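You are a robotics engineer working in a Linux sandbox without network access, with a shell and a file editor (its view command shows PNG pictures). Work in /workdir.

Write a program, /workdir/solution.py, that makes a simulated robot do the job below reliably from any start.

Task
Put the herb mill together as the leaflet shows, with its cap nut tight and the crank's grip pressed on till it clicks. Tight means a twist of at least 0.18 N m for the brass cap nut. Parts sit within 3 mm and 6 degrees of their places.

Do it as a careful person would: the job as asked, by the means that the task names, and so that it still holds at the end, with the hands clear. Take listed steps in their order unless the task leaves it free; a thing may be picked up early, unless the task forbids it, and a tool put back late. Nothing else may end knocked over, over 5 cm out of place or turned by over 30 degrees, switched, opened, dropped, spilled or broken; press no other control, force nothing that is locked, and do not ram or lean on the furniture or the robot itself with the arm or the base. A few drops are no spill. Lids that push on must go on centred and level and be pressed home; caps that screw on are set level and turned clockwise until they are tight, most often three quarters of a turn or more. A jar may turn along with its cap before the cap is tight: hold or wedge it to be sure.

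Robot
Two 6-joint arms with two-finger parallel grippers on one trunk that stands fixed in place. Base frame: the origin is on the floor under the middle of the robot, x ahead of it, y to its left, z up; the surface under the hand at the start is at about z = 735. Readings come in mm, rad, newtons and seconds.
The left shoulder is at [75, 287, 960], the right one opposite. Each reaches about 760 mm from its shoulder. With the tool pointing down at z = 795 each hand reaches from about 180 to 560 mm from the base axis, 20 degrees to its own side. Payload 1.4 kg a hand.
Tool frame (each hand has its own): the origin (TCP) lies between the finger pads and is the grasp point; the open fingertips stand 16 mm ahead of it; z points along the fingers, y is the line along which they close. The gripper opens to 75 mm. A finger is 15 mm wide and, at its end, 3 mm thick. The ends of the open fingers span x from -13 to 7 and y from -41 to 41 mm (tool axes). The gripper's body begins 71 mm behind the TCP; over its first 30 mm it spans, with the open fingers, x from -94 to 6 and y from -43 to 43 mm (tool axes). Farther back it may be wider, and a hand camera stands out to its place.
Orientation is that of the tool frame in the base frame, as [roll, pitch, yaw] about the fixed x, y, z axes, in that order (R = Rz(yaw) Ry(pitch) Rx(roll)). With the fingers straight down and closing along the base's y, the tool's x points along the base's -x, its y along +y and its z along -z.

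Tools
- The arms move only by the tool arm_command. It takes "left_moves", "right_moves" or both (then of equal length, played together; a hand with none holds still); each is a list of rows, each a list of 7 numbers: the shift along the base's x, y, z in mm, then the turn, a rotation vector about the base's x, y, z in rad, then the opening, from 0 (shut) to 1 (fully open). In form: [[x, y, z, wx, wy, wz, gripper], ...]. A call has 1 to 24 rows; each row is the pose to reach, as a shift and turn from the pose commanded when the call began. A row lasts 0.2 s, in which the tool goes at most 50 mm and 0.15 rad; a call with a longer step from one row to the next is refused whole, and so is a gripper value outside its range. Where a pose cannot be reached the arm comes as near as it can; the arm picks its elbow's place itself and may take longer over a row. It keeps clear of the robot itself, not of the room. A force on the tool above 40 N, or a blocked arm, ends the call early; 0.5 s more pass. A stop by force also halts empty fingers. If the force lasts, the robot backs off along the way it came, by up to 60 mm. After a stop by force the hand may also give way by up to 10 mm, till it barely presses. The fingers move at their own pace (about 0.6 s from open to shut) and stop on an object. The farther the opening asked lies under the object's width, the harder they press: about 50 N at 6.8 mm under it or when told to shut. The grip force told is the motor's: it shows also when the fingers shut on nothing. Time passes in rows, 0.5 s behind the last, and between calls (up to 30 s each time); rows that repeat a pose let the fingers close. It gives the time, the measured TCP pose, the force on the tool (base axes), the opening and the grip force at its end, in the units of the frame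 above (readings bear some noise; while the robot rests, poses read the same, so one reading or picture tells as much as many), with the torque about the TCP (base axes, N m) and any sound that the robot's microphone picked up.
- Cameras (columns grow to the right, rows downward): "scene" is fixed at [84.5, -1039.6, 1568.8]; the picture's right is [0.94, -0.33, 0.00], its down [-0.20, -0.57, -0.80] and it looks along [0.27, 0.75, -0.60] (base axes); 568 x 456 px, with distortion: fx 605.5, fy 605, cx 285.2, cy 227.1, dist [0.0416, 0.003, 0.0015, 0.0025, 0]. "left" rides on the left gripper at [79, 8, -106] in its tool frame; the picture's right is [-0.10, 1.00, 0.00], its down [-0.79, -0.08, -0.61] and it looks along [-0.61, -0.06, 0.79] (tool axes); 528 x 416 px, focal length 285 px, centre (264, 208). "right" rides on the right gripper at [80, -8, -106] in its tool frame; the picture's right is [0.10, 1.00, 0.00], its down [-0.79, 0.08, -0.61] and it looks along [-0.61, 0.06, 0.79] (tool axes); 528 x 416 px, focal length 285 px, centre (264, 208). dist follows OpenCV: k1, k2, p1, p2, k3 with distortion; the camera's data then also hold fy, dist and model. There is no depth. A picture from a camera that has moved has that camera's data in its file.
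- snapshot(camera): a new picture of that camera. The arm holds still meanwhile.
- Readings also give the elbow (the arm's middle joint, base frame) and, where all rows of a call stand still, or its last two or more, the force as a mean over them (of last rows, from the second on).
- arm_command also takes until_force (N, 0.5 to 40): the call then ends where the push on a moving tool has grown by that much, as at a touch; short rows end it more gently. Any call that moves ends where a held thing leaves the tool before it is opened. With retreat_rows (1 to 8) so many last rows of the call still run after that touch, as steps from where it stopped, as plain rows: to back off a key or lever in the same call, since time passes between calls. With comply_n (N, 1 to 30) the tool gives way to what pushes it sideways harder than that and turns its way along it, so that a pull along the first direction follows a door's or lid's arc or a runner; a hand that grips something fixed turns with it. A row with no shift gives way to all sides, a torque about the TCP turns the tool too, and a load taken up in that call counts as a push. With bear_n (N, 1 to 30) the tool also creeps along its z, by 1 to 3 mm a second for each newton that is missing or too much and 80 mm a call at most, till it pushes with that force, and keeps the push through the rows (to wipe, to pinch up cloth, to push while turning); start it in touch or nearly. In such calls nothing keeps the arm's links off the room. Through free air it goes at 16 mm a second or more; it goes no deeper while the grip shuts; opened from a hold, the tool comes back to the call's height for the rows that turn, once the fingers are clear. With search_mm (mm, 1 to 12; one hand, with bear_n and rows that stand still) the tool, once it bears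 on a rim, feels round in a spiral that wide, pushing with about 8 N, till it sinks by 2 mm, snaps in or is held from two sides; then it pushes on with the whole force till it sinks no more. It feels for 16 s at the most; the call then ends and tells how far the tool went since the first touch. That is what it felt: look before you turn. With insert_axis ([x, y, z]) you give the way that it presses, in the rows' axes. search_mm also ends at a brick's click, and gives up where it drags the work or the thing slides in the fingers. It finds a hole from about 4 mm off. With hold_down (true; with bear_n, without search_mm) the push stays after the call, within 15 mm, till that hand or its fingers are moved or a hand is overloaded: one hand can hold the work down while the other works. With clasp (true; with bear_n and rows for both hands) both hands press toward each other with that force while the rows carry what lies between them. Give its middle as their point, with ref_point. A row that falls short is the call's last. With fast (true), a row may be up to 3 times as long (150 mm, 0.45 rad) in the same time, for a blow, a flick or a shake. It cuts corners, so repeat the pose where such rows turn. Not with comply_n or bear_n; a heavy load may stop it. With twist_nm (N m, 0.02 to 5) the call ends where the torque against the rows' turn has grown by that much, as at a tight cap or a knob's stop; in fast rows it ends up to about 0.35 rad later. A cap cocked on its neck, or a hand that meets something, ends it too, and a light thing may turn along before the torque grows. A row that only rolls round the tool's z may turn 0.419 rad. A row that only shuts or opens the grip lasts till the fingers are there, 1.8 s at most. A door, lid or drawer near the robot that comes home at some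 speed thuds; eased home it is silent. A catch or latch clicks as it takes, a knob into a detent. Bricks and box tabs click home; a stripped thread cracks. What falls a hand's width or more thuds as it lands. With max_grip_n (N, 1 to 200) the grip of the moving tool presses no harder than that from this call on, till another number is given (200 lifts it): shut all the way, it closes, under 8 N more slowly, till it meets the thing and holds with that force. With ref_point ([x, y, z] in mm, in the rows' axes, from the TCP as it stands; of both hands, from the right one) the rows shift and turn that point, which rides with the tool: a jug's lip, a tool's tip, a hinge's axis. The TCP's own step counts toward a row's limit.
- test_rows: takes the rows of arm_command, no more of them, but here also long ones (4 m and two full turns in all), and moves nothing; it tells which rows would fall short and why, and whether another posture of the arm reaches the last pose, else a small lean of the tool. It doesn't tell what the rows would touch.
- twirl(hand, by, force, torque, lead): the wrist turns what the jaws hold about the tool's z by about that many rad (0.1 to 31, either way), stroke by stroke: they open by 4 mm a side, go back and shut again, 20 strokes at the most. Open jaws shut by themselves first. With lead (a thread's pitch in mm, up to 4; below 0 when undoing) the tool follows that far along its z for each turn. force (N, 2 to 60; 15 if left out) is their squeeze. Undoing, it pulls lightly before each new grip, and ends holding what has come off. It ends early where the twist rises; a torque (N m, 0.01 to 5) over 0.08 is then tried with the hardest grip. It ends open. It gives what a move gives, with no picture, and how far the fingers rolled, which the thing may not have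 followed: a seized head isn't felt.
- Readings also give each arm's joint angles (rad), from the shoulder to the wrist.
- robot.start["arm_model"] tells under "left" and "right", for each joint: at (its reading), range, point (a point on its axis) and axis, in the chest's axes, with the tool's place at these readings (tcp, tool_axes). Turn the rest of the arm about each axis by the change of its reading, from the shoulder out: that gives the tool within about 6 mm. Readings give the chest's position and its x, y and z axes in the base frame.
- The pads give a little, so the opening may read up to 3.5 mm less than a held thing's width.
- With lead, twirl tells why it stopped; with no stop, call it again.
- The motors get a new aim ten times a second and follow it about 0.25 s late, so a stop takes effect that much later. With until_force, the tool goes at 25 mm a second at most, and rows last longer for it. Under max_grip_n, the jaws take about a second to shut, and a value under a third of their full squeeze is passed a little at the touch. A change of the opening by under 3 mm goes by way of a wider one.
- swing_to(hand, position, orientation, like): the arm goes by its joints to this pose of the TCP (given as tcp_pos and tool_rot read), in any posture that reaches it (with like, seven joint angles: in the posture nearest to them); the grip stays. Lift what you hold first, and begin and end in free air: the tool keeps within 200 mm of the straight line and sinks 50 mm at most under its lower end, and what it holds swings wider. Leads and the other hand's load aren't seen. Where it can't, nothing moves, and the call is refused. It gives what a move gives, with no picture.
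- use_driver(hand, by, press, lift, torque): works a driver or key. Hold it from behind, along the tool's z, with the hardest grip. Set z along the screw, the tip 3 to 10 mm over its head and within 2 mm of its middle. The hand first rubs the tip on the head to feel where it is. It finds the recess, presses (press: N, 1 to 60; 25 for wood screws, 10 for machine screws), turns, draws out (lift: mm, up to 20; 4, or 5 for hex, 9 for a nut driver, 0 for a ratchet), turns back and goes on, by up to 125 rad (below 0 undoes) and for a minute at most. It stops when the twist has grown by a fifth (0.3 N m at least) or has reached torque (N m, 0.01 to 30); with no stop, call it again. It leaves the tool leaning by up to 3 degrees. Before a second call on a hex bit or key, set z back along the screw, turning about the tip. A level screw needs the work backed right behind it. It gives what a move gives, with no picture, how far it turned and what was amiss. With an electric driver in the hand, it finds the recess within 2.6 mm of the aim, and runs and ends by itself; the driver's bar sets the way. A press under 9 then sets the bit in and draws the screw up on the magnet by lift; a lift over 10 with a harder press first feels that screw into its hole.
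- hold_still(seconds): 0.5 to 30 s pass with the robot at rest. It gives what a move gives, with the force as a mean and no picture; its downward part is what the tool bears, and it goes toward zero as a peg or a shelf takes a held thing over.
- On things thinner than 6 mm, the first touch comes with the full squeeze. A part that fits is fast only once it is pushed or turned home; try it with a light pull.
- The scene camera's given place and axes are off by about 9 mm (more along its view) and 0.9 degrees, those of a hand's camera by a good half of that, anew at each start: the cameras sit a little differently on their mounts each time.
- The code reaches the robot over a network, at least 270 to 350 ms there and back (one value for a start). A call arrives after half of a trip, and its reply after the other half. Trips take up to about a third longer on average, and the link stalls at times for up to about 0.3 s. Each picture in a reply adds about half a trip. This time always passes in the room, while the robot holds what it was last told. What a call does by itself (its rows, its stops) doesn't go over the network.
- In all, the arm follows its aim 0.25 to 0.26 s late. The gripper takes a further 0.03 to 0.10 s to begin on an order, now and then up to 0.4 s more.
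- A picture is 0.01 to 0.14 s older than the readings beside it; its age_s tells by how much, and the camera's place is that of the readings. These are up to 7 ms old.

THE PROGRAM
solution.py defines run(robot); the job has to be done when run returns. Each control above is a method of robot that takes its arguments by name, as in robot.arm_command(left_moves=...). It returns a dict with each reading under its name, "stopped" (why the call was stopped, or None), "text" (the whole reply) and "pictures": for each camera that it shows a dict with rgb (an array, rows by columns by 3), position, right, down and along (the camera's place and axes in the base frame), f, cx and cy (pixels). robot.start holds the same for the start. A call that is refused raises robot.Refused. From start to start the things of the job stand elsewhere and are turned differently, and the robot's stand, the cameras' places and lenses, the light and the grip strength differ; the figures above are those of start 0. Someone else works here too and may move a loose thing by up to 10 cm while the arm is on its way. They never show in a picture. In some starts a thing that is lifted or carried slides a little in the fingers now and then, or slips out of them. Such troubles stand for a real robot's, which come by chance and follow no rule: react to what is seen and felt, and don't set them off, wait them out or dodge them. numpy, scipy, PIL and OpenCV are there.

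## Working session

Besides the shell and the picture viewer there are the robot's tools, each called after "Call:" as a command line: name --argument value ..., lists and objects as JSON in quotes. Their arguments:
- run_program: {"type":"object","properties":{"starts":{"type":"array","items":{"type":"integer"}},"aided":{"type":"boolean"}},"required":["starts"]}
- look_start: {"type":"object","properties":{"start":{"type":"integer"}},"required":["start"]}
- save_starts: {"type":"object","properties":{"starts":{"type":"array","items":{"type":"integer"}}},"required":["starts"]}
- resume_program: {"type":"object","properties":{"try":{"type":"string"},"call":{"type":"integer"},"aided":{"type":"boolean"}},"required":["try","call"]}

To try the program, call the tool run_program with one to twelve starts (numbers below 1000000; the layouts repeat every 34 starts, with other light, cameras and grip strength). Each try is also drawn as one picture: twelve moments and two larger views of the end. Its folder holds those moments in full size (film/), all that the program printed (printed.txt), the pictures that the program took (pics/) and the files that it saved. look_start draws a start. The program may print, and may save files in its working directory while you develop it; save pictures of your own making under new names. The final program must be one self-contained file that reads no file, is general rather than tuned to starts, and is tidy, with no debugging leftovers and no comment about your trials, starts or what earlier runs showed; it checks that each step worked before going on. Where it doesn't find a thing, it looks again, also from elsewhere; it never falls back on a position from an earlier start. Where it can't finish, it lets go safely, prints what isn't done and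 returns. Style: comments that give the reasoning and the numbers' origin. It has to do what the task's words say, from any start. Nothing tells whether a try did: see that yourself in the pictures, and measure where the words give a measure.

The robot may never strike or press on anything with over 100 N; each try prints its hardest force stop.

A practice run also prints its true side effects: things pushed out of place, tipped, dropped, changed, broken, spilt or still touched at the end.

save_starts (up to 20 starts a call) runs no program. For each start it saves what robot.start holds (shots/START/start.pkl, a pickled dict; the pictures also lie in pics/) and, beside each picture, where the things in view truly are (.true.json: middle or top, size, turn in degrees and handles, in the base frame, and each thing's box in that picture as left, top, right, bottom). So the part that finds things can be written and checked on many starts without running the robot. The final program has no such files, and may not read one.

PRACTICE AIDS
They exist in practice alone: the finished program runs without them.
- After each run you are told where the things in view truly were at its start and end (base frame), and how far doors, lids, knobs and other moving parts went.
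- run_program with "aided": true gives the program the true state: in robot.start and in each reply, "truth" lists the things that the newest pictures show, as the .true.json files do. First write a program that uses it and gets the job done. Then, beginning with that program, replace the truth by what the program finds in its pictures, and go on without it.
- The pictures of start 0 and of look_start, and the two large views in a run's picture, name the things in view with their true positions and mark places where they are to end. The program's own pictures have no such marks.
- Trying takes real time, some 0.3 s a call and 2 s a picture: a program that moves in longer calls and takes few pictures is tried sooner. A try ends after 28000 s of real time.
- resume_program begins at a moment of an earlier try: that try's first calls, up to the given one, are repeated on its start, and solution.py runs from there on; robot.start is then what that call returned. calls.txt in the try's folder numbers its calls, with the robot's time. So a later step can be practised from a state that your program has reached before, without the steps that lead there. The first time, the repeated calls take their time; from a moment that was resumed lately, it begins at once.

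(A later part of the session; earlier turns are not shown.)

```bash
cd /workdir; ls; wc -l src/*.py; cat e18.py; cat mk.py; cat fake.py | head -150
```

```text
aims.py
cal.pkl
cal2.pkl
cal3.pkl
dev_head.py
dfit.py
dl.py
dv.py
e1.py
e10.py
e10f.py
e11.py
e12.py
e13.py
e14.py
e15.py
e16.py
e17.py
e18.py
e2.py
e3.py
e4.py
e5.py
e6.py
e7.py
e8.py
e9.py
e_head.py
e_setup.py
ed.py
f1.py
f2.py
fake.py
fs.py
kin.py
lag.py
last.sh
lib0.py
log.sh
m2.py
m3.py
m4.py
m5.py
m_mill.py
mk.py
mkset.py
mos.py
mv.py
n1.py
n2.py
n3.py
pics
q1.py
q2.py
q3.py
q4.py
q5.py
q6.py
q7.py
q8.py
refit.py
rp.py
runs
sets
sh.py
shots
solution.py
src
start0
t1.py
t10.py
t11.py
t12.py
t2.py
t3.py
t4.py
t5.py
t6.py
t7.py
t8.py
t9.py
tab.py
tr.py
v
z1.py
z2.py
   117 src/a_geom.py
   181 src/b_shape.py
   278 src/c_arm.py
   140 src/d_parts.py
   186 src/e_view.py
    90 src/f_calib.py
   149 src/g_room.py
   201 src/g_sight.py
   125 src/h_plan.py
   177 src/h_scout.py
   153 src/i_hands.py
   301 src/j_stack.py
   227 src/k_nut.py
   155 src/m_job.py
  2480 total
def run(robot):
    robot=Tap(robot); W=Job(robot)
    try:
        for name,action in W.steps():
            robot.keep(name,W); say('STEP',name)
            try: action()
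            except Trouble as e:
                say('GAVE UP',name,e); W.clear_hands()
                if NUT not in W.mounted: break
        robot.keep('end',W)
        for a in W.arms: W.park(a)
        say('END',*[(P.name[-5:],true_miss(P)[1:]) for P in PARTS] if TAP.truth else [])
    except Exception: say('Error',traceback.format_exc()[-900:])
    robot.save()
import sys,glob,pickle,base64
src=''.join(open(f).read() for f in sorted(glob.glob('/workdir/src/*.py')))+open('/workdir/dev_head.py').read()
st='STATE = None\n'
if len(sys.argv)>2:
    d=sorted(glob.glob(sys.argv[2]))[-1]; S=pickle.load(open(d+'/notes.pkl','rb'))[1][sys.argv[3]]; L=pickle.load(open(d+'/log.pkl','rb'))
    last=[r for n,k,r in L[:S['call']+1] if 'left_opening' in r][-1]
    S['start']={**last,'pictures':{h:{k:v for k,v in p.items() if k!='rgb'} for h,p in L[0][2]['pictures'].items()}}
    S['call']+=S.get('offset',0)
    st=f'import base64\nSTATE = pickle.loads(base64.b64decode({base64.b64encode(pickle.dumps(S))!r}))\n'; print(d,'call',S['call'])
open('/workdir/solution.py','w').write(src+st+open(sys.argv[1]).read())
compile(open('/workdir/solution.py').read(),'s','exec')
# kinematic stand-in for the robot: catches coding errors and planning dead ends
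import sys,pickle,inspect,os,json,glob,time
os.makedirs('/tmp/fk',exist_ok=True)
exec(compile(open('/workdir/solution.py').read(),'solution.py','exec'))
def truth_of(s):
    T={}
    for f in sorted(glob.glob(f'/workdir/shots/{s}/pics/*.true.json')):
        j=json.load(open(f)); j=j if isinstance(j,list) else j.get('things',j)
        for t in j: T[t['name']]=t
    return T
class Fake:
    class Refused(Exception): pass
    def __init__(s,start):
        s.start=pickle.load(open(f'/workdir/shots/{start}/start.pkl','rb')); s.r={k:v for k,v in s.start.items() if k!='pictures'}; s.r['stopped']=None
        s.start['truth']=list(truth_of(start).values()); s.rows=0
        s.T={h:pose(s.r[h+'_tcp_pos'],Rotation.from_euler('xyz',s.r[h+'_tool_rot']).as_matrix()) for h in BASES}; s.w={h:0 for h in BASES}
    def out(s,h,T):
        s.T[h]=T; s.r[h+'_tcp_pos']=T[:3,3]; s.r[h+'_tool_rot']=Rotation.from_matrix(T[:3,:3]).as_euler('xyz'); s.r[h+'_moment']=[0,0,0.5]; return dict(s.r)
    def arm_command(s,**k):
        h='left' if 'left_moves' in k else 'right'; R=np.array(k[h+'_moves']); assert len(R)<=24 and not np.isnan(R).any(); s.rows+=len(R)+4
        P=nudged(s.T[h],np.vstack([np.zeros(6),R[:,:6]])); d=gap(P[1:],P[:-1]); assert norm(d[:,:3]).max()<=50.01 and norm(d[:,3:]).max()<=0.1501,d
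        F={f.function:f.frame.f_locals for f in inspect.stack(0)}
        if R[-1,6]>0: s.w[h]=0
        elif 'stroke' in F: s.w[h]=25.6 if h=='left' else 18
        elif 'square_up' in F: s.w[h]=7
        elif 'snap_grip' in F: s.w[h]=41
        elif 'take' in F: s.w[h]=F['take']['hop'].grip.width-0.5
        s.r[h+'_opening']=max(75*R[-1,6],s.w[h]); r=s.out(h,P[-1])
        if 'put_grip' in F and 'press' in F: r['heard']='snap'
        return r
    def swing_to(s,hand,position,orientation,like): return s.out(hand,pose(position,Rotation.from_euler('xyz',orientation).as_matrix()))
    def snapshot(s,camera): return dict(pictures={camera:s.start['pictures'][camera]})
def seek(self,shape,T,known,reach,depths=(0,),expected=None):
    return SimpleNamespace(pose=T if expected is None else expected,share=0.9,length=500,weight=spread(1,1,1,1),pull=np.zeros(6),view=self)
View.seek=seek; DRAG*=0; STIFFNESS*=1000; Tap.flush=lambda s:0; cv2.imencode=lambda *a:(0,0)
def explore(W):
    T=TAP.truth
    for a in W.arms: a.resync(); a.follow(park_of(a),40)
    b=T.get('mill work board') or dict(centre=[440,0],yaw=-90); W.things[BOARD]=Thing(BOARD,at(*b['centre'][:2],735,b['yaw']+90))
    l=T.get('mill leaflet'); W.things[LEAFLET]=Thing(LEAFLET,at(*l['centre'][:2],735,l['yaw']+90) if l else W.things[BOARD].pose@at(360))
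    for k,P in enumerate(PARTS+[MILL]):
        if P.name not in T: T[P.name]=dict(centre=[330,-420+40*k,750],yaw=0,tilt=0); print('unseen',P.name)
        X=tpose(T[P.name],P)
        if T[P.name]['tilt']>60: X=at(*T[P.name]['centre'],T[P.name]['yaw'])@turned(1,90)@pose(-P.middle)
        W.things[P]=Thing(P,W.room.rested(P,X))
Scout.explore=explore
def identify(W,views,part,*a): W.things[part]=Thing(part,W.room.rested(part,W.things[part].pose)); W.missing.discard(part); return 0.9
Scout.identify=identify
if __name__=='__main__':
    os.chdir('/tmp/fk')
    for st in map(int,sys.argv[1:]):
        t=time.time(); r=Fake(st); run(r); print('##',st,'calls',len(TAP.log),'robot s',r.rows//5,'cpu',int(time.time()-t))
        print('\n'.join(l[:150] for l in TAP.lines if any(w in l for w in (('TROUBLE','Error','GAVE','draw') if os.environ.get('Q') else ('TROUBLE','==','Error','station','holder','push ','GAVE','squeezed')))))
        if 'Error' in TAP.lines[-1]: print(TAP.lines[-1])
```

```bash
cd /workdir; cat src/a_geom.py src/b_shape.py src/c_arm.py
```

```text
import copy
import itertools
from contextlib import suppress
from functools import cache, cached_property, partial, reduce
from types import SimpleNamespace

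import cv2
import numpy as np
from scipy.spatial import ConvexHull
from scipy.spatial.distance import cdist
from scipy.spatial.transform import Rotation

# ---------------------------------------------------------------------------
# Poses: 4x4 matrices in mm, singly or in stacks. Angles are in degrees, except for
# joint angles and rotation vectors.
# ---------------------------------------------------------------------------

UP = np.array([0.0, 0.0, 1.0])


def rodrigues(vector):
    return Rotation.from_rotvec(np.array(vector, float)).as_matrix()


def rotvec(matrix):
    return Rotation.from_matrix(matrix).as_rotvec()


def pose(place=(0, 0, 0), turn=np.eye(3)):
    out = np.zeros(max(np.shape(place)[:-1], np.shape(turn)[:-2], key=len) + (4, 4))
    out[..., :3, :3], out[..., :3, 3], out[..., 3, 3] = turn, place, 1
    return out


def turned(axis, angle):
    """A turn about the x, y or z axis (0, 1, 2) as a pose."""
    angle = np.radians(angle)
    out = pose(np.zeros(np.shape(angle) + (3,)))
    i, j = (axis + 1) % 3, (axis + 2) % 3
    out[..., i, i] = out[..., j, j] = np.cos(angle)
    out[..., j, i], out[..., i, j] = np.sin(angle), -np.sin(angle)
    return out


def at(x=0.0, y=0.0, z=0.0, yaw=0.0):
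    return pose(np.stack(np.broadcast_arrays(x, y, z), -1)) @ turned(2, yaw)


def inv(T):
    back = np.swapaxes(T[..., :3, :3], -1, -2)
    return pose(-(back @ T[..., :3, 3:])[..., 0], back)


def apply(T, points):
    """Points (n x 3, or one) carried by a pose, or n points by each pose of a stack."""
    moved = np.asarray(points, float) @ np.swapaxes(T[..., :3, :3], -1, -2)
    return moved + (T[..., None, :3, 3] if np.ndim(points) > 1 else T[..., :3, 3])


def shifted(T, by):
    return pose(T[..., :3, 3] + by, T[..., :3, :3])


def nudged(T, step):
    """T shifted by step[:3] and turned about its own origin by step[3:] (outer axes)."""
    return pose(T[..., :3, 3] + step[..., :3], rodrigues(step[..., 3:]) @ T[..., :3, :3])


def gap(to, start):
    """The step that nudges `start` onto `to`."""
    turn = to[..., :3, :3] @ np.swapaxes(start[..., :3, :3], -1, -2)
    return np.concatenate([to[..., :3, 3] - start[..., :3, 3], rotvec(turn.reshape(-1, 3, 3)).reshape(turn.shape[:-1])], -1)


def norm(vector):
    return np.sqrt(np.einsum("...i,...i", vector, vector))


def unit(vector):
    return np.asarray(vector, float) / np.maximum(norm(vector), 1e-9)[..., None]


def span(first, last, step):
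    return np.linspace(first, last, int(np.ceil(norm(np.subtract(last, first).reshape(-1)) / step)) + 1)


def lattice(*axes):
    """All combinations of the values, one a row."""
    return np.stack(np.meshgrid(*axes, indexing="ij"), -1).reshape(-1, len(axes)).astype(float)


def thinned(points, spacing):
    return points[np.unique(np.round(points / spacing), axis=0, return_index=True)[1]]


def wrap(angle, period=360.0):
    return (angle + period / 2) % period - period / 2


def heading(vector):
    return np.degrees(np.arctan2(vector[..., 1], vector[..., 0]))


def yaw_of(T):
    return np.degrees(np.arctan2(T[..., 1, 0] - T[..., 0, 1], T[..., 0, 0] + T[..., 1, 1]))


def tilt_of(T):
    return np.degrees(np.arccos(np.clip(T[..., 2, 2], -1, 1)))


def swing_between(a, b):
    """The least rotation that takes direction a to direction b."""
    axis = np.cross(a, b)
    return rodrigues(unit(axis) * np.arctan2(norm(axis), np.dot(a, b)))


# ---------------------------------------------------------------------------
# Shapes: the edges that a camera can see of a thing, and its solids, which hide edges
# and stand in the hand's way.
# ---------------------------------------------------------------------------

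def planes_of(corners):
    return np.unique(ConvexHull(corners).equations.round(5), axis=0)


class Shape:
    def __init__(self, spacing=1.5):
        self.spacing = spacing
        self.points = np.zeros((0, 3))
        self.tangents = np.zeros((0, 3))
        self.curved = []                    # turned surfaces: their outline depends on the view
        self.solids = []                    # each gives the signed distance of points
        self.cloud = np.zeros((0, 3))       # points that span the solids

    def _edge(self, points, tangents):
        self.points = np.vstack([self.points, points])
        self.tangents = np.vstack([self.tangents, tangents])
        return self

    def _along(self, length):
        count = max(2, int(length / self.spacing + 0.37))
        return (np.arange(count)[:, None] + 0.5) / count

    def lines(self, *corners):
        for a, b in zip(np.array(corners, float), np.array(corners[1:], float)):
            share = self._along(norm(b - a))
            self._edge(a + share * (b - a), np.tile(unit(b - a), (len(share), 1)))
        return self

    def loop(self, corners, z):
        return self.lines(*[(x, y, z) for x, y in [*corners, corners[0]]])

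    def circle(self, radius, z, frame=np.eye(4), arc=(0, 360)):
        first, last = np.radians(arc)
        angle = first + (last - first) * self._along(radius * (last - first))[:, 0]
        cos, sin, zero = np.cos(angle), np.sin(angle), 0 * angle
        return self._edge(apply(frame, np.c_[radius * cos, radius * sin, z + zero]),
                          np.c_[-sin, cos, zero] @ frame[:3, :3].T)

    def convex(self, corners):
        planes = planes_of(corners)
        self.solids.append(lambda X: (planes[:, :3] @ X.T + planes[:, 3:]).max(0))
        self.cloud = np.vstack([self.cloud, corners])
        return self

    def prism(self, corners, low, high, edges=True):
        if edges:
            self.loop(corners, low).loop(corners, high)
            for x, y in corners if len(corners) == 4 else ():
                self.lines((x, y, low), (x, y, high))
        return self.convex([(x, y, z) for x, y in corners for z in (low, high)])

    def box(self, x0, x1, y0, y1, low, high, edges=True):
        return self.prism(rectangle(x0, x1, y0, y1), low, high, edges)

    def lathe(self, profile, circles=(), outlines=(), frame=np.eye(4)):
        """A turned solid. profile: the (radius, z) corners of its section; circles: those
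        corners that show as an edge; outlines: those sides (from corner i to the next)
        whose outline shows."""
        profile = np.array(profile, float)
        for i in circles:
            self.circle(*profile[i], frame)
        for i in outlines:
            a, b = profile[i], profile[i + 1]
            self.curved.append((frame, a + self._along(norm(b - a)) * (b - a), unit(b - a)[::-1] * [1, -1]))
        # The section's distance field, as a raster of 0.2 mm.
        low, high = np.array([-20, profile[:, 1].min() - 20]), profile.max(0) + 20
        section = np.zeros(np.round((high - low) * 5 + 1).astype(int)[::-1], np.uint8)
        across = np.where(profile[:, :1] == 0, profile - [20, 0], profile)
        cv2.fillPoly(section, [np.round((across - low) * 5).astype(np.int32)], 1)
        field = (cv2.distanceTransform(1 - section, cv2.DIST_L2, 5) - cv2.distanceTransform(section, cv2.DIST_L2, 5)) / 5
        back = inv(frame)

        def distance(X):
            x, y, z = back[:3, :3] @ X.T + back[:3, 3:]
            r = np.sqrt(x * x + y * y)
            col, row = np.minimum(r, high[0]), np.clip(z, low[1], high[1])
            beyond = np.maximum(r - col, np.abs(z - row))
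            return field[((row - low[1]) * 5 + 0.4).astype(int), ((col - low[0]) * 5 + 0.4).astype(int)] + beyond + 0.2
        self.solids.append(distance)
        rings = [apply(turned(2, np.arange(0, 360, 22.5)), (r, 0, z)) for r, z in profile]
        self.cloud = np.unique(np.vstack([self.cloud, apply(frame, np.vstack(rings))]).round(2), axis=0)
        return self

    def contour(self, eye, most=None):
        """The edge points that this shape shows to an eye, and at each the normal of the plane
        through the eye that touches the edge. For speed, `most` thins them out."""
        points, normals = [self.points], [np.cross(self.tangents, self.points - eye)]
        for frame, samples, (n_r, n_z) in self.curved:
            local = apply(inv(frame), eye)
            cos = (n_r * samples[:, 0] + n_z * (samples[:, 1] - local[2])) / (n_r * np.hypot(*local[:2]) + 1e-9)
            r, z, cos = np.c_[samples, cos][np.abs(cos) < 0.97].T
            for side in (-1, 1):
                angle = np.arctan2(local[1], local[0]) + side * np.arccos(cos)
                c, s = np.cos(angle), np.sin(angle)
                points.append(apply(frame, np.c_[r * c, r * s, z]))
                normals.append(np.c_[n_r * c, n_r * s, n_z + 0 * c] @ frame[:3, :3].T)
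        points, normals = np.vstack(points), np.vstack(normals)
        if most and most < len(points):
            points, normals = (rows[np.arange(most) * len(rows) // most] for rows in (points, normals))
        shown = ~self.hides(points, eye)
        return points[shown], normals[shown]

    @cached_property
    def bounds(self):
        return np.array([self.cloud.min(0), self.cloud.max(0)])

    @cached_property
    def middle(self):
        return self.bounds.mean(0)

    @cached_property
    def radius(self):
        return norm(self.cloud - self.middle).max()

    def distance(self, points):
        return reduce(np.minimum, (solid(points) for solid in self.solids))

    def hides(self, points, eye, margin=-0.35):
        """Which of the points this shape hides from the eye: rays are probed every 1.5 mm."""
        hidden = np.zeros(len(points), bool)
        rays = unit(eye - points)
        ends = (self.bounds[..., None] + [[[-2]], [[2]]] - points.T) / np.where(np.abs(rays) < 1e-6, 1e-6, rays).T
        near, far = np.maximum(ends.min(0).max(0), 0), np.minimum(ends.max(0).min(0), norm(eye - points))
        steps = np.arange(0.7, min(200, (far - near).max(initial=0)), 1.5)
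        ray, step = np.nonzero(near[:, None] + steps < far[:, None])
        if len(ray):
            hidden[ray[self.distance(points[ray] + rays[ray] * (near[ray] + steps[step])[:, None]) < margin]] = True
        return hidden


class Group:
    """Shapes in poses, which show as one."""
    spacing = 1.5

    def __init__(self, members):
        self.members = members

    def contour(self, eye, most=None):
        found = []
        for shape, T in self.members:
            points, normals = shape.contour(apply(inv(T), eye), most)
            rows = np.c_[apply(T, points), normals @ T[:3, :3].T][::round(2 / shape.spacing)]
            for other, place in self.members:
                if other is not shape:
                    rows = rows[~other.hides(apply(inv(place), rows[:, :3]), apply(inv(place), eye))]
            found.append(rows)
        return np.hsplit(np.vstack(found), 2)


def rectangle(x0, x1, y0, y1):
    return [(x0, y0), (x1, y0), (x1, y1), (x0, y1)]


def finger_pieces(opening):
    """The fingers as convex pieces in the tool frame: plates with a straight edge at +x and
    a slanting one at -x that thicken outward (measured in the hand cameras)."""
    sections = [(16.3, -8.5, 5.1, 0.0, 2.8), (-11.0, -30.5, 5.4, 1.0, 7.4), (-44.6, -62.0, 5.6, 2.0, 21.4),
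                (-58.0, -94.0, 6.0, 2.0, 22.0)]
    return [np.array([(x, side * (y + opening / 2), z) for z, x0, x1, *ys in pair for x in (x0, x1) for y in ys])
            for side in (-1, 1) for pair in zip(sections, sections[1:])]


def hand_pieces(opening):
    return finger_pieces(opening) + [np.array(list(itertools.product((-94, 6), (-50, 50), (-100, -58))), float)]


def finger_edges(opening):
    """The open fingers' outline as the hand's own camera sees it."""
    shape = Shape(2.0).convex(np.eye(4, 3))
    for side in (-1, 1):
        outline = np.array([(-45, 1.8, -28.3), (-8.5, 0, 15.3), (5.1, 0, 16.4), (5.1, 2.8, 16.4),
                            (5.4, 7.4, -10.9), (5.6, 21.4, -44.6)])
        shape.lines(*(outline + [0, opening / 2, 0]) * [1, side, 1])
    return shape


# ---------------------------------------------------------------------------
# The arms. Lengths and ranges are those of the arm model, with both arms' angles
# counted the same way round and the fifth from its middle.
# ---------------------------------------------------------------------------

BASES = {"left": np.array([60.0, 300.0, 0.0]), "right": np.array([60.0, -300.0, 0.0])}
SHOULDER, UPPER_ARM, FOREARM, WRIST = (20.0, 960.0), 264.0, (-60.0, 245.0), 74.0
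WRIST_TO_TCP = np.array([44.0, 0.0, 166.25])
JOINT_LOW = np.array([-2.58, -1.536, 0.035, -1.536, -1.536, -2.059])
JOINT_HIGH = np.array([2.58, 2.059, 3.054, 1.536, 1.536, 2.059])
DRAG = np.array([7, 16, 10, 8, 7, 8]) / 1000    # rad by which friction makes a joint trail its aim
STIFFNESS = np.array([80, 55, 55, 10, 10, 10]) * 1000      # N mm a radian, from each joint's lag under a load
PLAY = 0.0027      # rad to either side, in the first joint, which gravity doesn't hold against its gear
USUAL_ERRORS = np.radians([0, 0, -0.4, 0.4, 0, 0, 0, 0.45, 0.6, 2.0, 0, 0])      # see true_joints


def links(base, joints):
    """The frames at the shoulder, the elbow, the forearm's end, the wrist and the TCP."""
    a = np.moveaxis(np.degrees(joints), -1, 0)
    shoulder = pose(base) @ turned(2, a[0]) @ at(SHOULDER[0], 0, SHOULDER[1]) @ turned(1, a[1])
    elbow = shoulder @ at(z=UPPER_ARM) @ turned(1, a[2])
    forearm = elbow @ at(FOREARM[0], 0, FOREARM[1]) @ turned(1, a[3])
    wrist = forearm @ at(z=WRIST) @ turned(0, a[4]) @ turned(2, a[5])
    return shoulder, elbow, forearm, wrist, wrist @ pose(WRIST_TO_TCP)


def forward(base, joints):
    return links(base, joints)[-1]


def inverse(base, T):
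    """The joint angles for a tool pose, with the elbow up; NaN where it is out of reach."""
    wrist = apply(T, -WRIST_TO_TCP) - base
    swivel = np.arctan2(wrist[..., 1], wrist[..., 0])
    M = turned(2, -np.degrees(swivel)) @ T
    pitch = np.arctan2(M[..., 0, 2], M[..., 2, 2])
    out = norm(wrist[..., :2]) - SHOULDER[0] - WRIST * np.sin(pitch)
    up = wrist[..., 2] - SHOULDER[1] - WRIST * np.cos(pitch)
    length = np.hypot(*FOREARM)
    cos = (out ** 2 + up ** 2 - UPPER_ARM ** 2 - length ** 2) / (2 * UPPER_ARM * length)
    bend = np.arccos(np.where(np.abs(cos) <= 1, cos, np.nan))
    shoulder = np.arctan2(out, up) - np.arctan2(length * np.sin(bend), UPPER_ARM + length * np.cos(bend))
    elbow = bend - np.arctan2(*FOREARM)
    return np.stack([swivel, shoulder, elbow, wrap(pitch - shoulder - elbow, 2 * np.pi),
                     np.arcsin(np.clip(-M[..., 1, 2], -1, 1)), np.arctan2(M[..., 1, 0], M[..., 1, 1])], -1)


def levers(motor):
    """How far the hand stands out from each joint that bears its weight, per 400 mm."""
    upper, fore, hand = np.moveaxis(np.cumsum(motor[..., 1:4], -1), -1, 0)
    third = (WRIST + 50 * np.cos(motor[..., 4])) * np.sin(hand)
    second = third + FOREARM[0] * np.cos(fore) + FOREARM[1] * np.sin(fore)
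    return np.stack([0 * hand, second + UPPER_ARM * np.sin(upper), second, third, 0 * hand, 0 * hand], -1) / 400


def true_joints(motor, errors):
    """errors: each joint's offset from its motor's reading, then its sag under load."""
    return motor + errors[..., :6] + errors[..., 6:12] * levers(motor)


class Trouble(Exception):
    """A step did not work out."""


class Slip(Trouble):
    """The held part has left the fingers."""


class Arm:
    """One arm. It is steered in true poses and joint angles; `errors` and `mount`, which the
    cameras measure, link these to what the motors read."""

    def __init__(self, robot, hand):
        self.robot, self.hand, self.base = robot, hand, BASES[hand]
        self.errors = USUAL_ERRORS
        self.drag = np.array([-DRAG, DRAG])     # per joint, when it runs backward and forward
        self.doubt = np.tile([[1.0, 0.5], [0.5, 1.0]], (6, 1, 1)) * 0.008 ** 2      # the drag's covariance
        self.grip, self.held, self.hold = 1.0, None, None       # hold: the held part's pose in the tool frame
        self.anchor = None      # the hold as the hand's own camera gave it
        self.width = 0.0        # the opening at which the part was taken
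        self.clicked = False    # has a catch been heard since then?
        self.load, self.borne = 0.0, np.zeros(6)        # N that the aims allow for, and their lead for it
        self.adrift = True      # rows count from the last command; is that unknown?
        self.swivel = 0.0       # the first joint's angle behind its play
        self.read(robot.start)
        self.aim = self.motor.copy()
        picture = robot.start["pictures"][hand]
        axes = np.c_[picture["right"], picture["down"], picture["along"]]
        camera = pose(picture["position"], Rotation.from_matrix(axes).as_matrix())
        self.mount = self.mount_seen = inv(self.reading) @ camera

    def read(self, reply):
        self.reply = reply
        turn = Rotation.from_euler("xyz", reply[self.hand + "_tool_rot"]).as_matrix()
        self.reading = pose(reply[self.hand + "_tcp_pos"], turn)
        self.motor = inverse(self.base, self.reading)
        self.motor[0] = self.swivel = np.clip(self.swivel, self.motor[0] - PLAY, self.motor[0] + PLAY)
        self.opening = reply[self.hand + "_opening"]
        self.force = np.array(reply[self.hand + "_force"])
        self.clicked |= any(sound in str(reply.get("heard")) for sound in ("snap", "click"))
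        return reply

    @property
    def joints(self):
        return true_joints(self.motor, self.errors)

    @property
    def tool(self):
        return forward(self.base, self.joints)

    def motor_for(self, joints):
        motor = joints
        for _ in range(3):
            motor = motor + joints - true_joints(motor, self.errors)
        return motor

    def slack(self, joints):
        """How far, in rad, the nearest joint is from its end, or the elbow from straight."""
        motor = self.motor_for(joints)
        low = np.maximum(JOINT_LOW, [-9, -9, 0.55, -9, -1.3, -9])
        high = np.minimum(JOINT_HIGH, [9, 9, 2.75, 9, 1.3, 9])
        return np.nan_to_num(np.minimum(motor - low, high - motor).min(-1), nan=-1)

    def bearing(self, motor):
        """How far the aims must lead for the soft joints to bear the load."""
        heights = forward(self.base, motor + 1e-5 * np.eye(7, 6))[:, 2, 3]
        return self.load * (heights[:6] - heights[6]) / 1e-5 / STIFFNESS

    def send(self, aims, **options):
        """Plays motor aims, one a row, or more rows where a step is too long for one. A call that
        is stopped ends the play."""
        aims = np.vstack([self.aim, np.clip(aims, JOINT_LOW, JOINT_HIGH)])
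        steps = gap(forward(self.base, aims[1:]), forward(self.base, aims[:-1]))
        counts = np.maximum(norm(steps[:, :3]) / 49, norm(steps[:, 3:]) / 0.147).astype(int) + 1
        aims = np.vstack([aims[:0]] + [np.linspace(a, b, count + 1)[1:] for a, b, count in zip(aims, aims[1:], counts)])
        for first in range(0, len(aims), 20):
            part = aims[first:first + 20]
            rows = gap(forward(self.base, part), forward(self.base, self.aim))
            rows = np.c_[rows, np.full(len(rows), self.grip)].tolist()
            try:
                self.read(self.robot.arm_command(**{self.hand + "_moves": rows}, **options))
            except self.robot.Refused as refusal:
                raise Trouble(f"a move was refused: {refusal}") from None
            self.aim = part[-1]
            halted = self.reply["stopped"] or any("out of reach" in key for key in self.reply)
            if halted:
                self.aim, self.adrift = self.motor.copy(), True
            if self.held and not self.grip and (self.opening < self.width / 2 or "left the tool" in str(halted)):
                raise Slip(f"the {self.held.name} slipped out of the fingers")
            if halted:
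                return False
        return True

    def follow(self, path, pace=30.0, free=True, **options):
        """Runs through true joint angles at up to `pace` mm a row, easing in and out. The aim
        leads each moving joint by its drag; a joint with nothing to do is left to its friction."""
        knots = np.vstack([self.motor, self.motor_for(np.atleast_2d(path))])
        idle = np.abs(knots - self.motor).max(0) < 0.002
        knots[:, idle] = self.motor[idle]
        fine = np.vstack([np.linspace(a, b, 8, endpoint=False) for a, b in zip(knots, knots[1:])] + [knots[-1]])
        tools = forward(self.base, fine)
        steps = gap(tools[1:], tools[:-1])
        length = np.r_[0, np.cumsum(np.maximum(norm(steps[:, :3]), 330 * norm(steps[:, 3:])) + 1e-6)]
        count = int(length[-1] / pace) + 4
        speeds = np.minimum(np.minimum(np.arange(1, count + 1) / 2, np.arange(count, 0, -1) ** 2 / 12), 1)
        marks = np.cumsum(speeds) / speeds.sum() * length[-1]
        motors = np.stack([np.interp(marks, length, column) for column in fine.T], -1)
        aims, lead, pivot, way = [], self.aim - self.motor, self.motor.copy(), np.zeros(6)
        rest = (lead - self.borne + self.drag.mean(0)) / 2
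        for motor in motors:
            moving = np.abs(motor - pivot) > 0.001
            way = np.where(moving, np.sign(motor - pivot), way)
            pivot = np.where(moving, motor, pivot)
            self.borne = self.bearing(motor)
            wanted = np.where(way == 0, rest, self.drag[(way > 0) * 1, np.arange(6)]) + self.borne
            lead = lead + np.clip(wanted - lead, -0.015, 0.015)
            aims.append(motor + lead)
        aims += list(motors[-1] + span(lead, wanted + 1e-6, 0.03)[1:])
        start = self.motor
        if way[0]:
            self.swivel = motors[:, 0].min() if way[0] > 0 else motors[:, 0].max()
        done = self.send(np.array(aims), **options)
        # The drag changes with the posture, mostly alike for both ways (a Kalman filter).
        self.doubt += np.array([[1, 0.85], [0.85, 1]]) * (0.001 ** 2 + (0.012 * np.ptp(knots[:, 1:4], axis=0).max()) ** 2)
        for joint in np.nonzero((way != 0) & (np.abs(self.motor - start) > 0.0005))[0] if done and free else ():
            doubt, side = self.doubt[joint], int(way[joint] > 0)
            gain = doubt[side] / (doubt[side, side] + (0.0015 if pace < 5 else 0.003) ** 2)
            self.drag[:, joint] += gain * np.clip(motors[-1] - self.motor, -0.03, 0.03)[joint]
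            doubt -= np.outer(gain, doubt[side])
        # An idle joint that crept was led too far that way.
        crept = np.where((way == 0) & (np.abs(self.motor - start) > 0.002), self.motor - start, 0)
        self.drag -= 0.7 * np.clip(crept, -0.02, 0.02) * (done and free)
        if done and free and np.abs(crept).max() > 0.006:
            say("crept", self.hand, crept * 1000)
        return done

    def line(self, target, pace=15.0, **options):
        """Takes the tool straight to a pose."""
        tool = self.tool
        path = inverse(self.base, nudged(tool, np.linspace(0, 1, 7)[1:, None] * gap(target, tool)))
        if np.isnan(path).any():
            raise Trouble("a pose is out of reach")
        return self.follow(path, pace, **options)

    # Small moves of all joints together stray by millimetres, as each sticks and slips. For fine
    # work the two wrist joints aim, and then the shoulder alone lowers the hand, on a known arc.

    def steered(self, point, target, free=(1, 3, 4)):
        """The joint angles at which a point in the tool frame is at a target, and how many mm
        a radian of each joint moves that point."""
        joints = self.joints
        for _ in range(4):
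            here = apply(forward(self.base, joints), point)
            slopes = (apply(forward(self.base, joints + 1e-5 * np.eye(6)), point) - here) / 1e-5
            joints[list(free)] += np.linalg.solve(slopes[list(free), -len(free):].T, (target - here)[-len(free):])
        return joints, norm(slopes)

    def take_aim(self, point, target, within=0.3):
        """Sets the wrist so that the shoulder's arc leads a point to its target. Friction repeats
        itself when a joint comes from the same side, so each try takes a run-up."""
        for tries in range(9):
            joints, rates = self.steered(point, target)
            change = (joints - self.joints) * [0, 0, 0, 1, 1, 0]
            change[np.abs(change) * rates < within * (1 + tries / 8)] = 0
            if not change.any():
                return
            goal = self.joints + change
            self.follow([goal - np.where((change == 0) | (change > 0.008), change, 0.008), goal], 1.5)

    def dip(self, point, height, pace=1.5, **options):
        """Lowers or raises a point to a height by the shoulder alone."""
        return self.follow(self.steered(point, height * UP, (1,))[0], pace, **options)

    def poise(self, target, point, rise):
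        """Goes to where the shoulder's arc toward a tool pose begins, `rise` above it."""
        joints = inverse(self.base, target)
        reach = norm((apply(target, point) - self.base)[:2]) - SHOULDER[0]
        self.line(forward(self.base, joints - [0, rise / reach, 0, 0, 0, 0]), 5)

    def touch_down(self, target, point, within=0.9):
        """Ends the arc at a tool pose in free air; if the shoulder stops short or long, once more."""
        goal = apply(target, point)
        for tries in range(4):
            if tries:
                self.dip(point, goal[2] + 7)
            self.take_aim(point, goal, within / 2)
            self.dip(point, goal[2])
            if norm(apply(self.tool, point) - goal) < 1.5 * within:
                break
            within *= 1.3

    def ease(self):
        """Stops pressing on whatever the tool touches."""
        self.borne = self.bearing(self.motor)
        return self.send(span(self.aim, self.motor + self.drag.mean(0) + self.borne + 1e-6, 0.02)[1:])

    def set_grip(self, opening, **options):
        self.grip = float(np.clip(opening / 75, 0, 1))
        return self.send(np.array([self.aim] * 2), **options)

    def resync(self):
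        """Rows count from the last command, which is unknown at first and after a stop.
        A swing to where the tool is makes it known."""
        T = self.reading
        self.aim = inverse(self.base, T)
        with suppress(self.robot.Refused):      # too near the other arm: it is tried again before the next long move
            self.read(self.robot.swing_to(hand=self.hand, position=T[:3, 3].tolist(),
                                          orientation=Rotation.from_matrix(T[:3, :3]).as_euler("xyz").tolist(),
                                          like=list(self.reply[self.hand + "_joint angles"])))
            self.adrift = False


def tool_at(place, yaw=0.0, pitch=0.0, roll=0.0):
    """A tool pose: fingers down, the camera looking along `yaw`, then leaning by `pitch` so
    that the fingers point that way too, and by `roll` to the side."""
    return pose(place) @ turned(2, yaw) @ turned(0, roll) @ turned(1, 180 - np.asarray(pitch))
```

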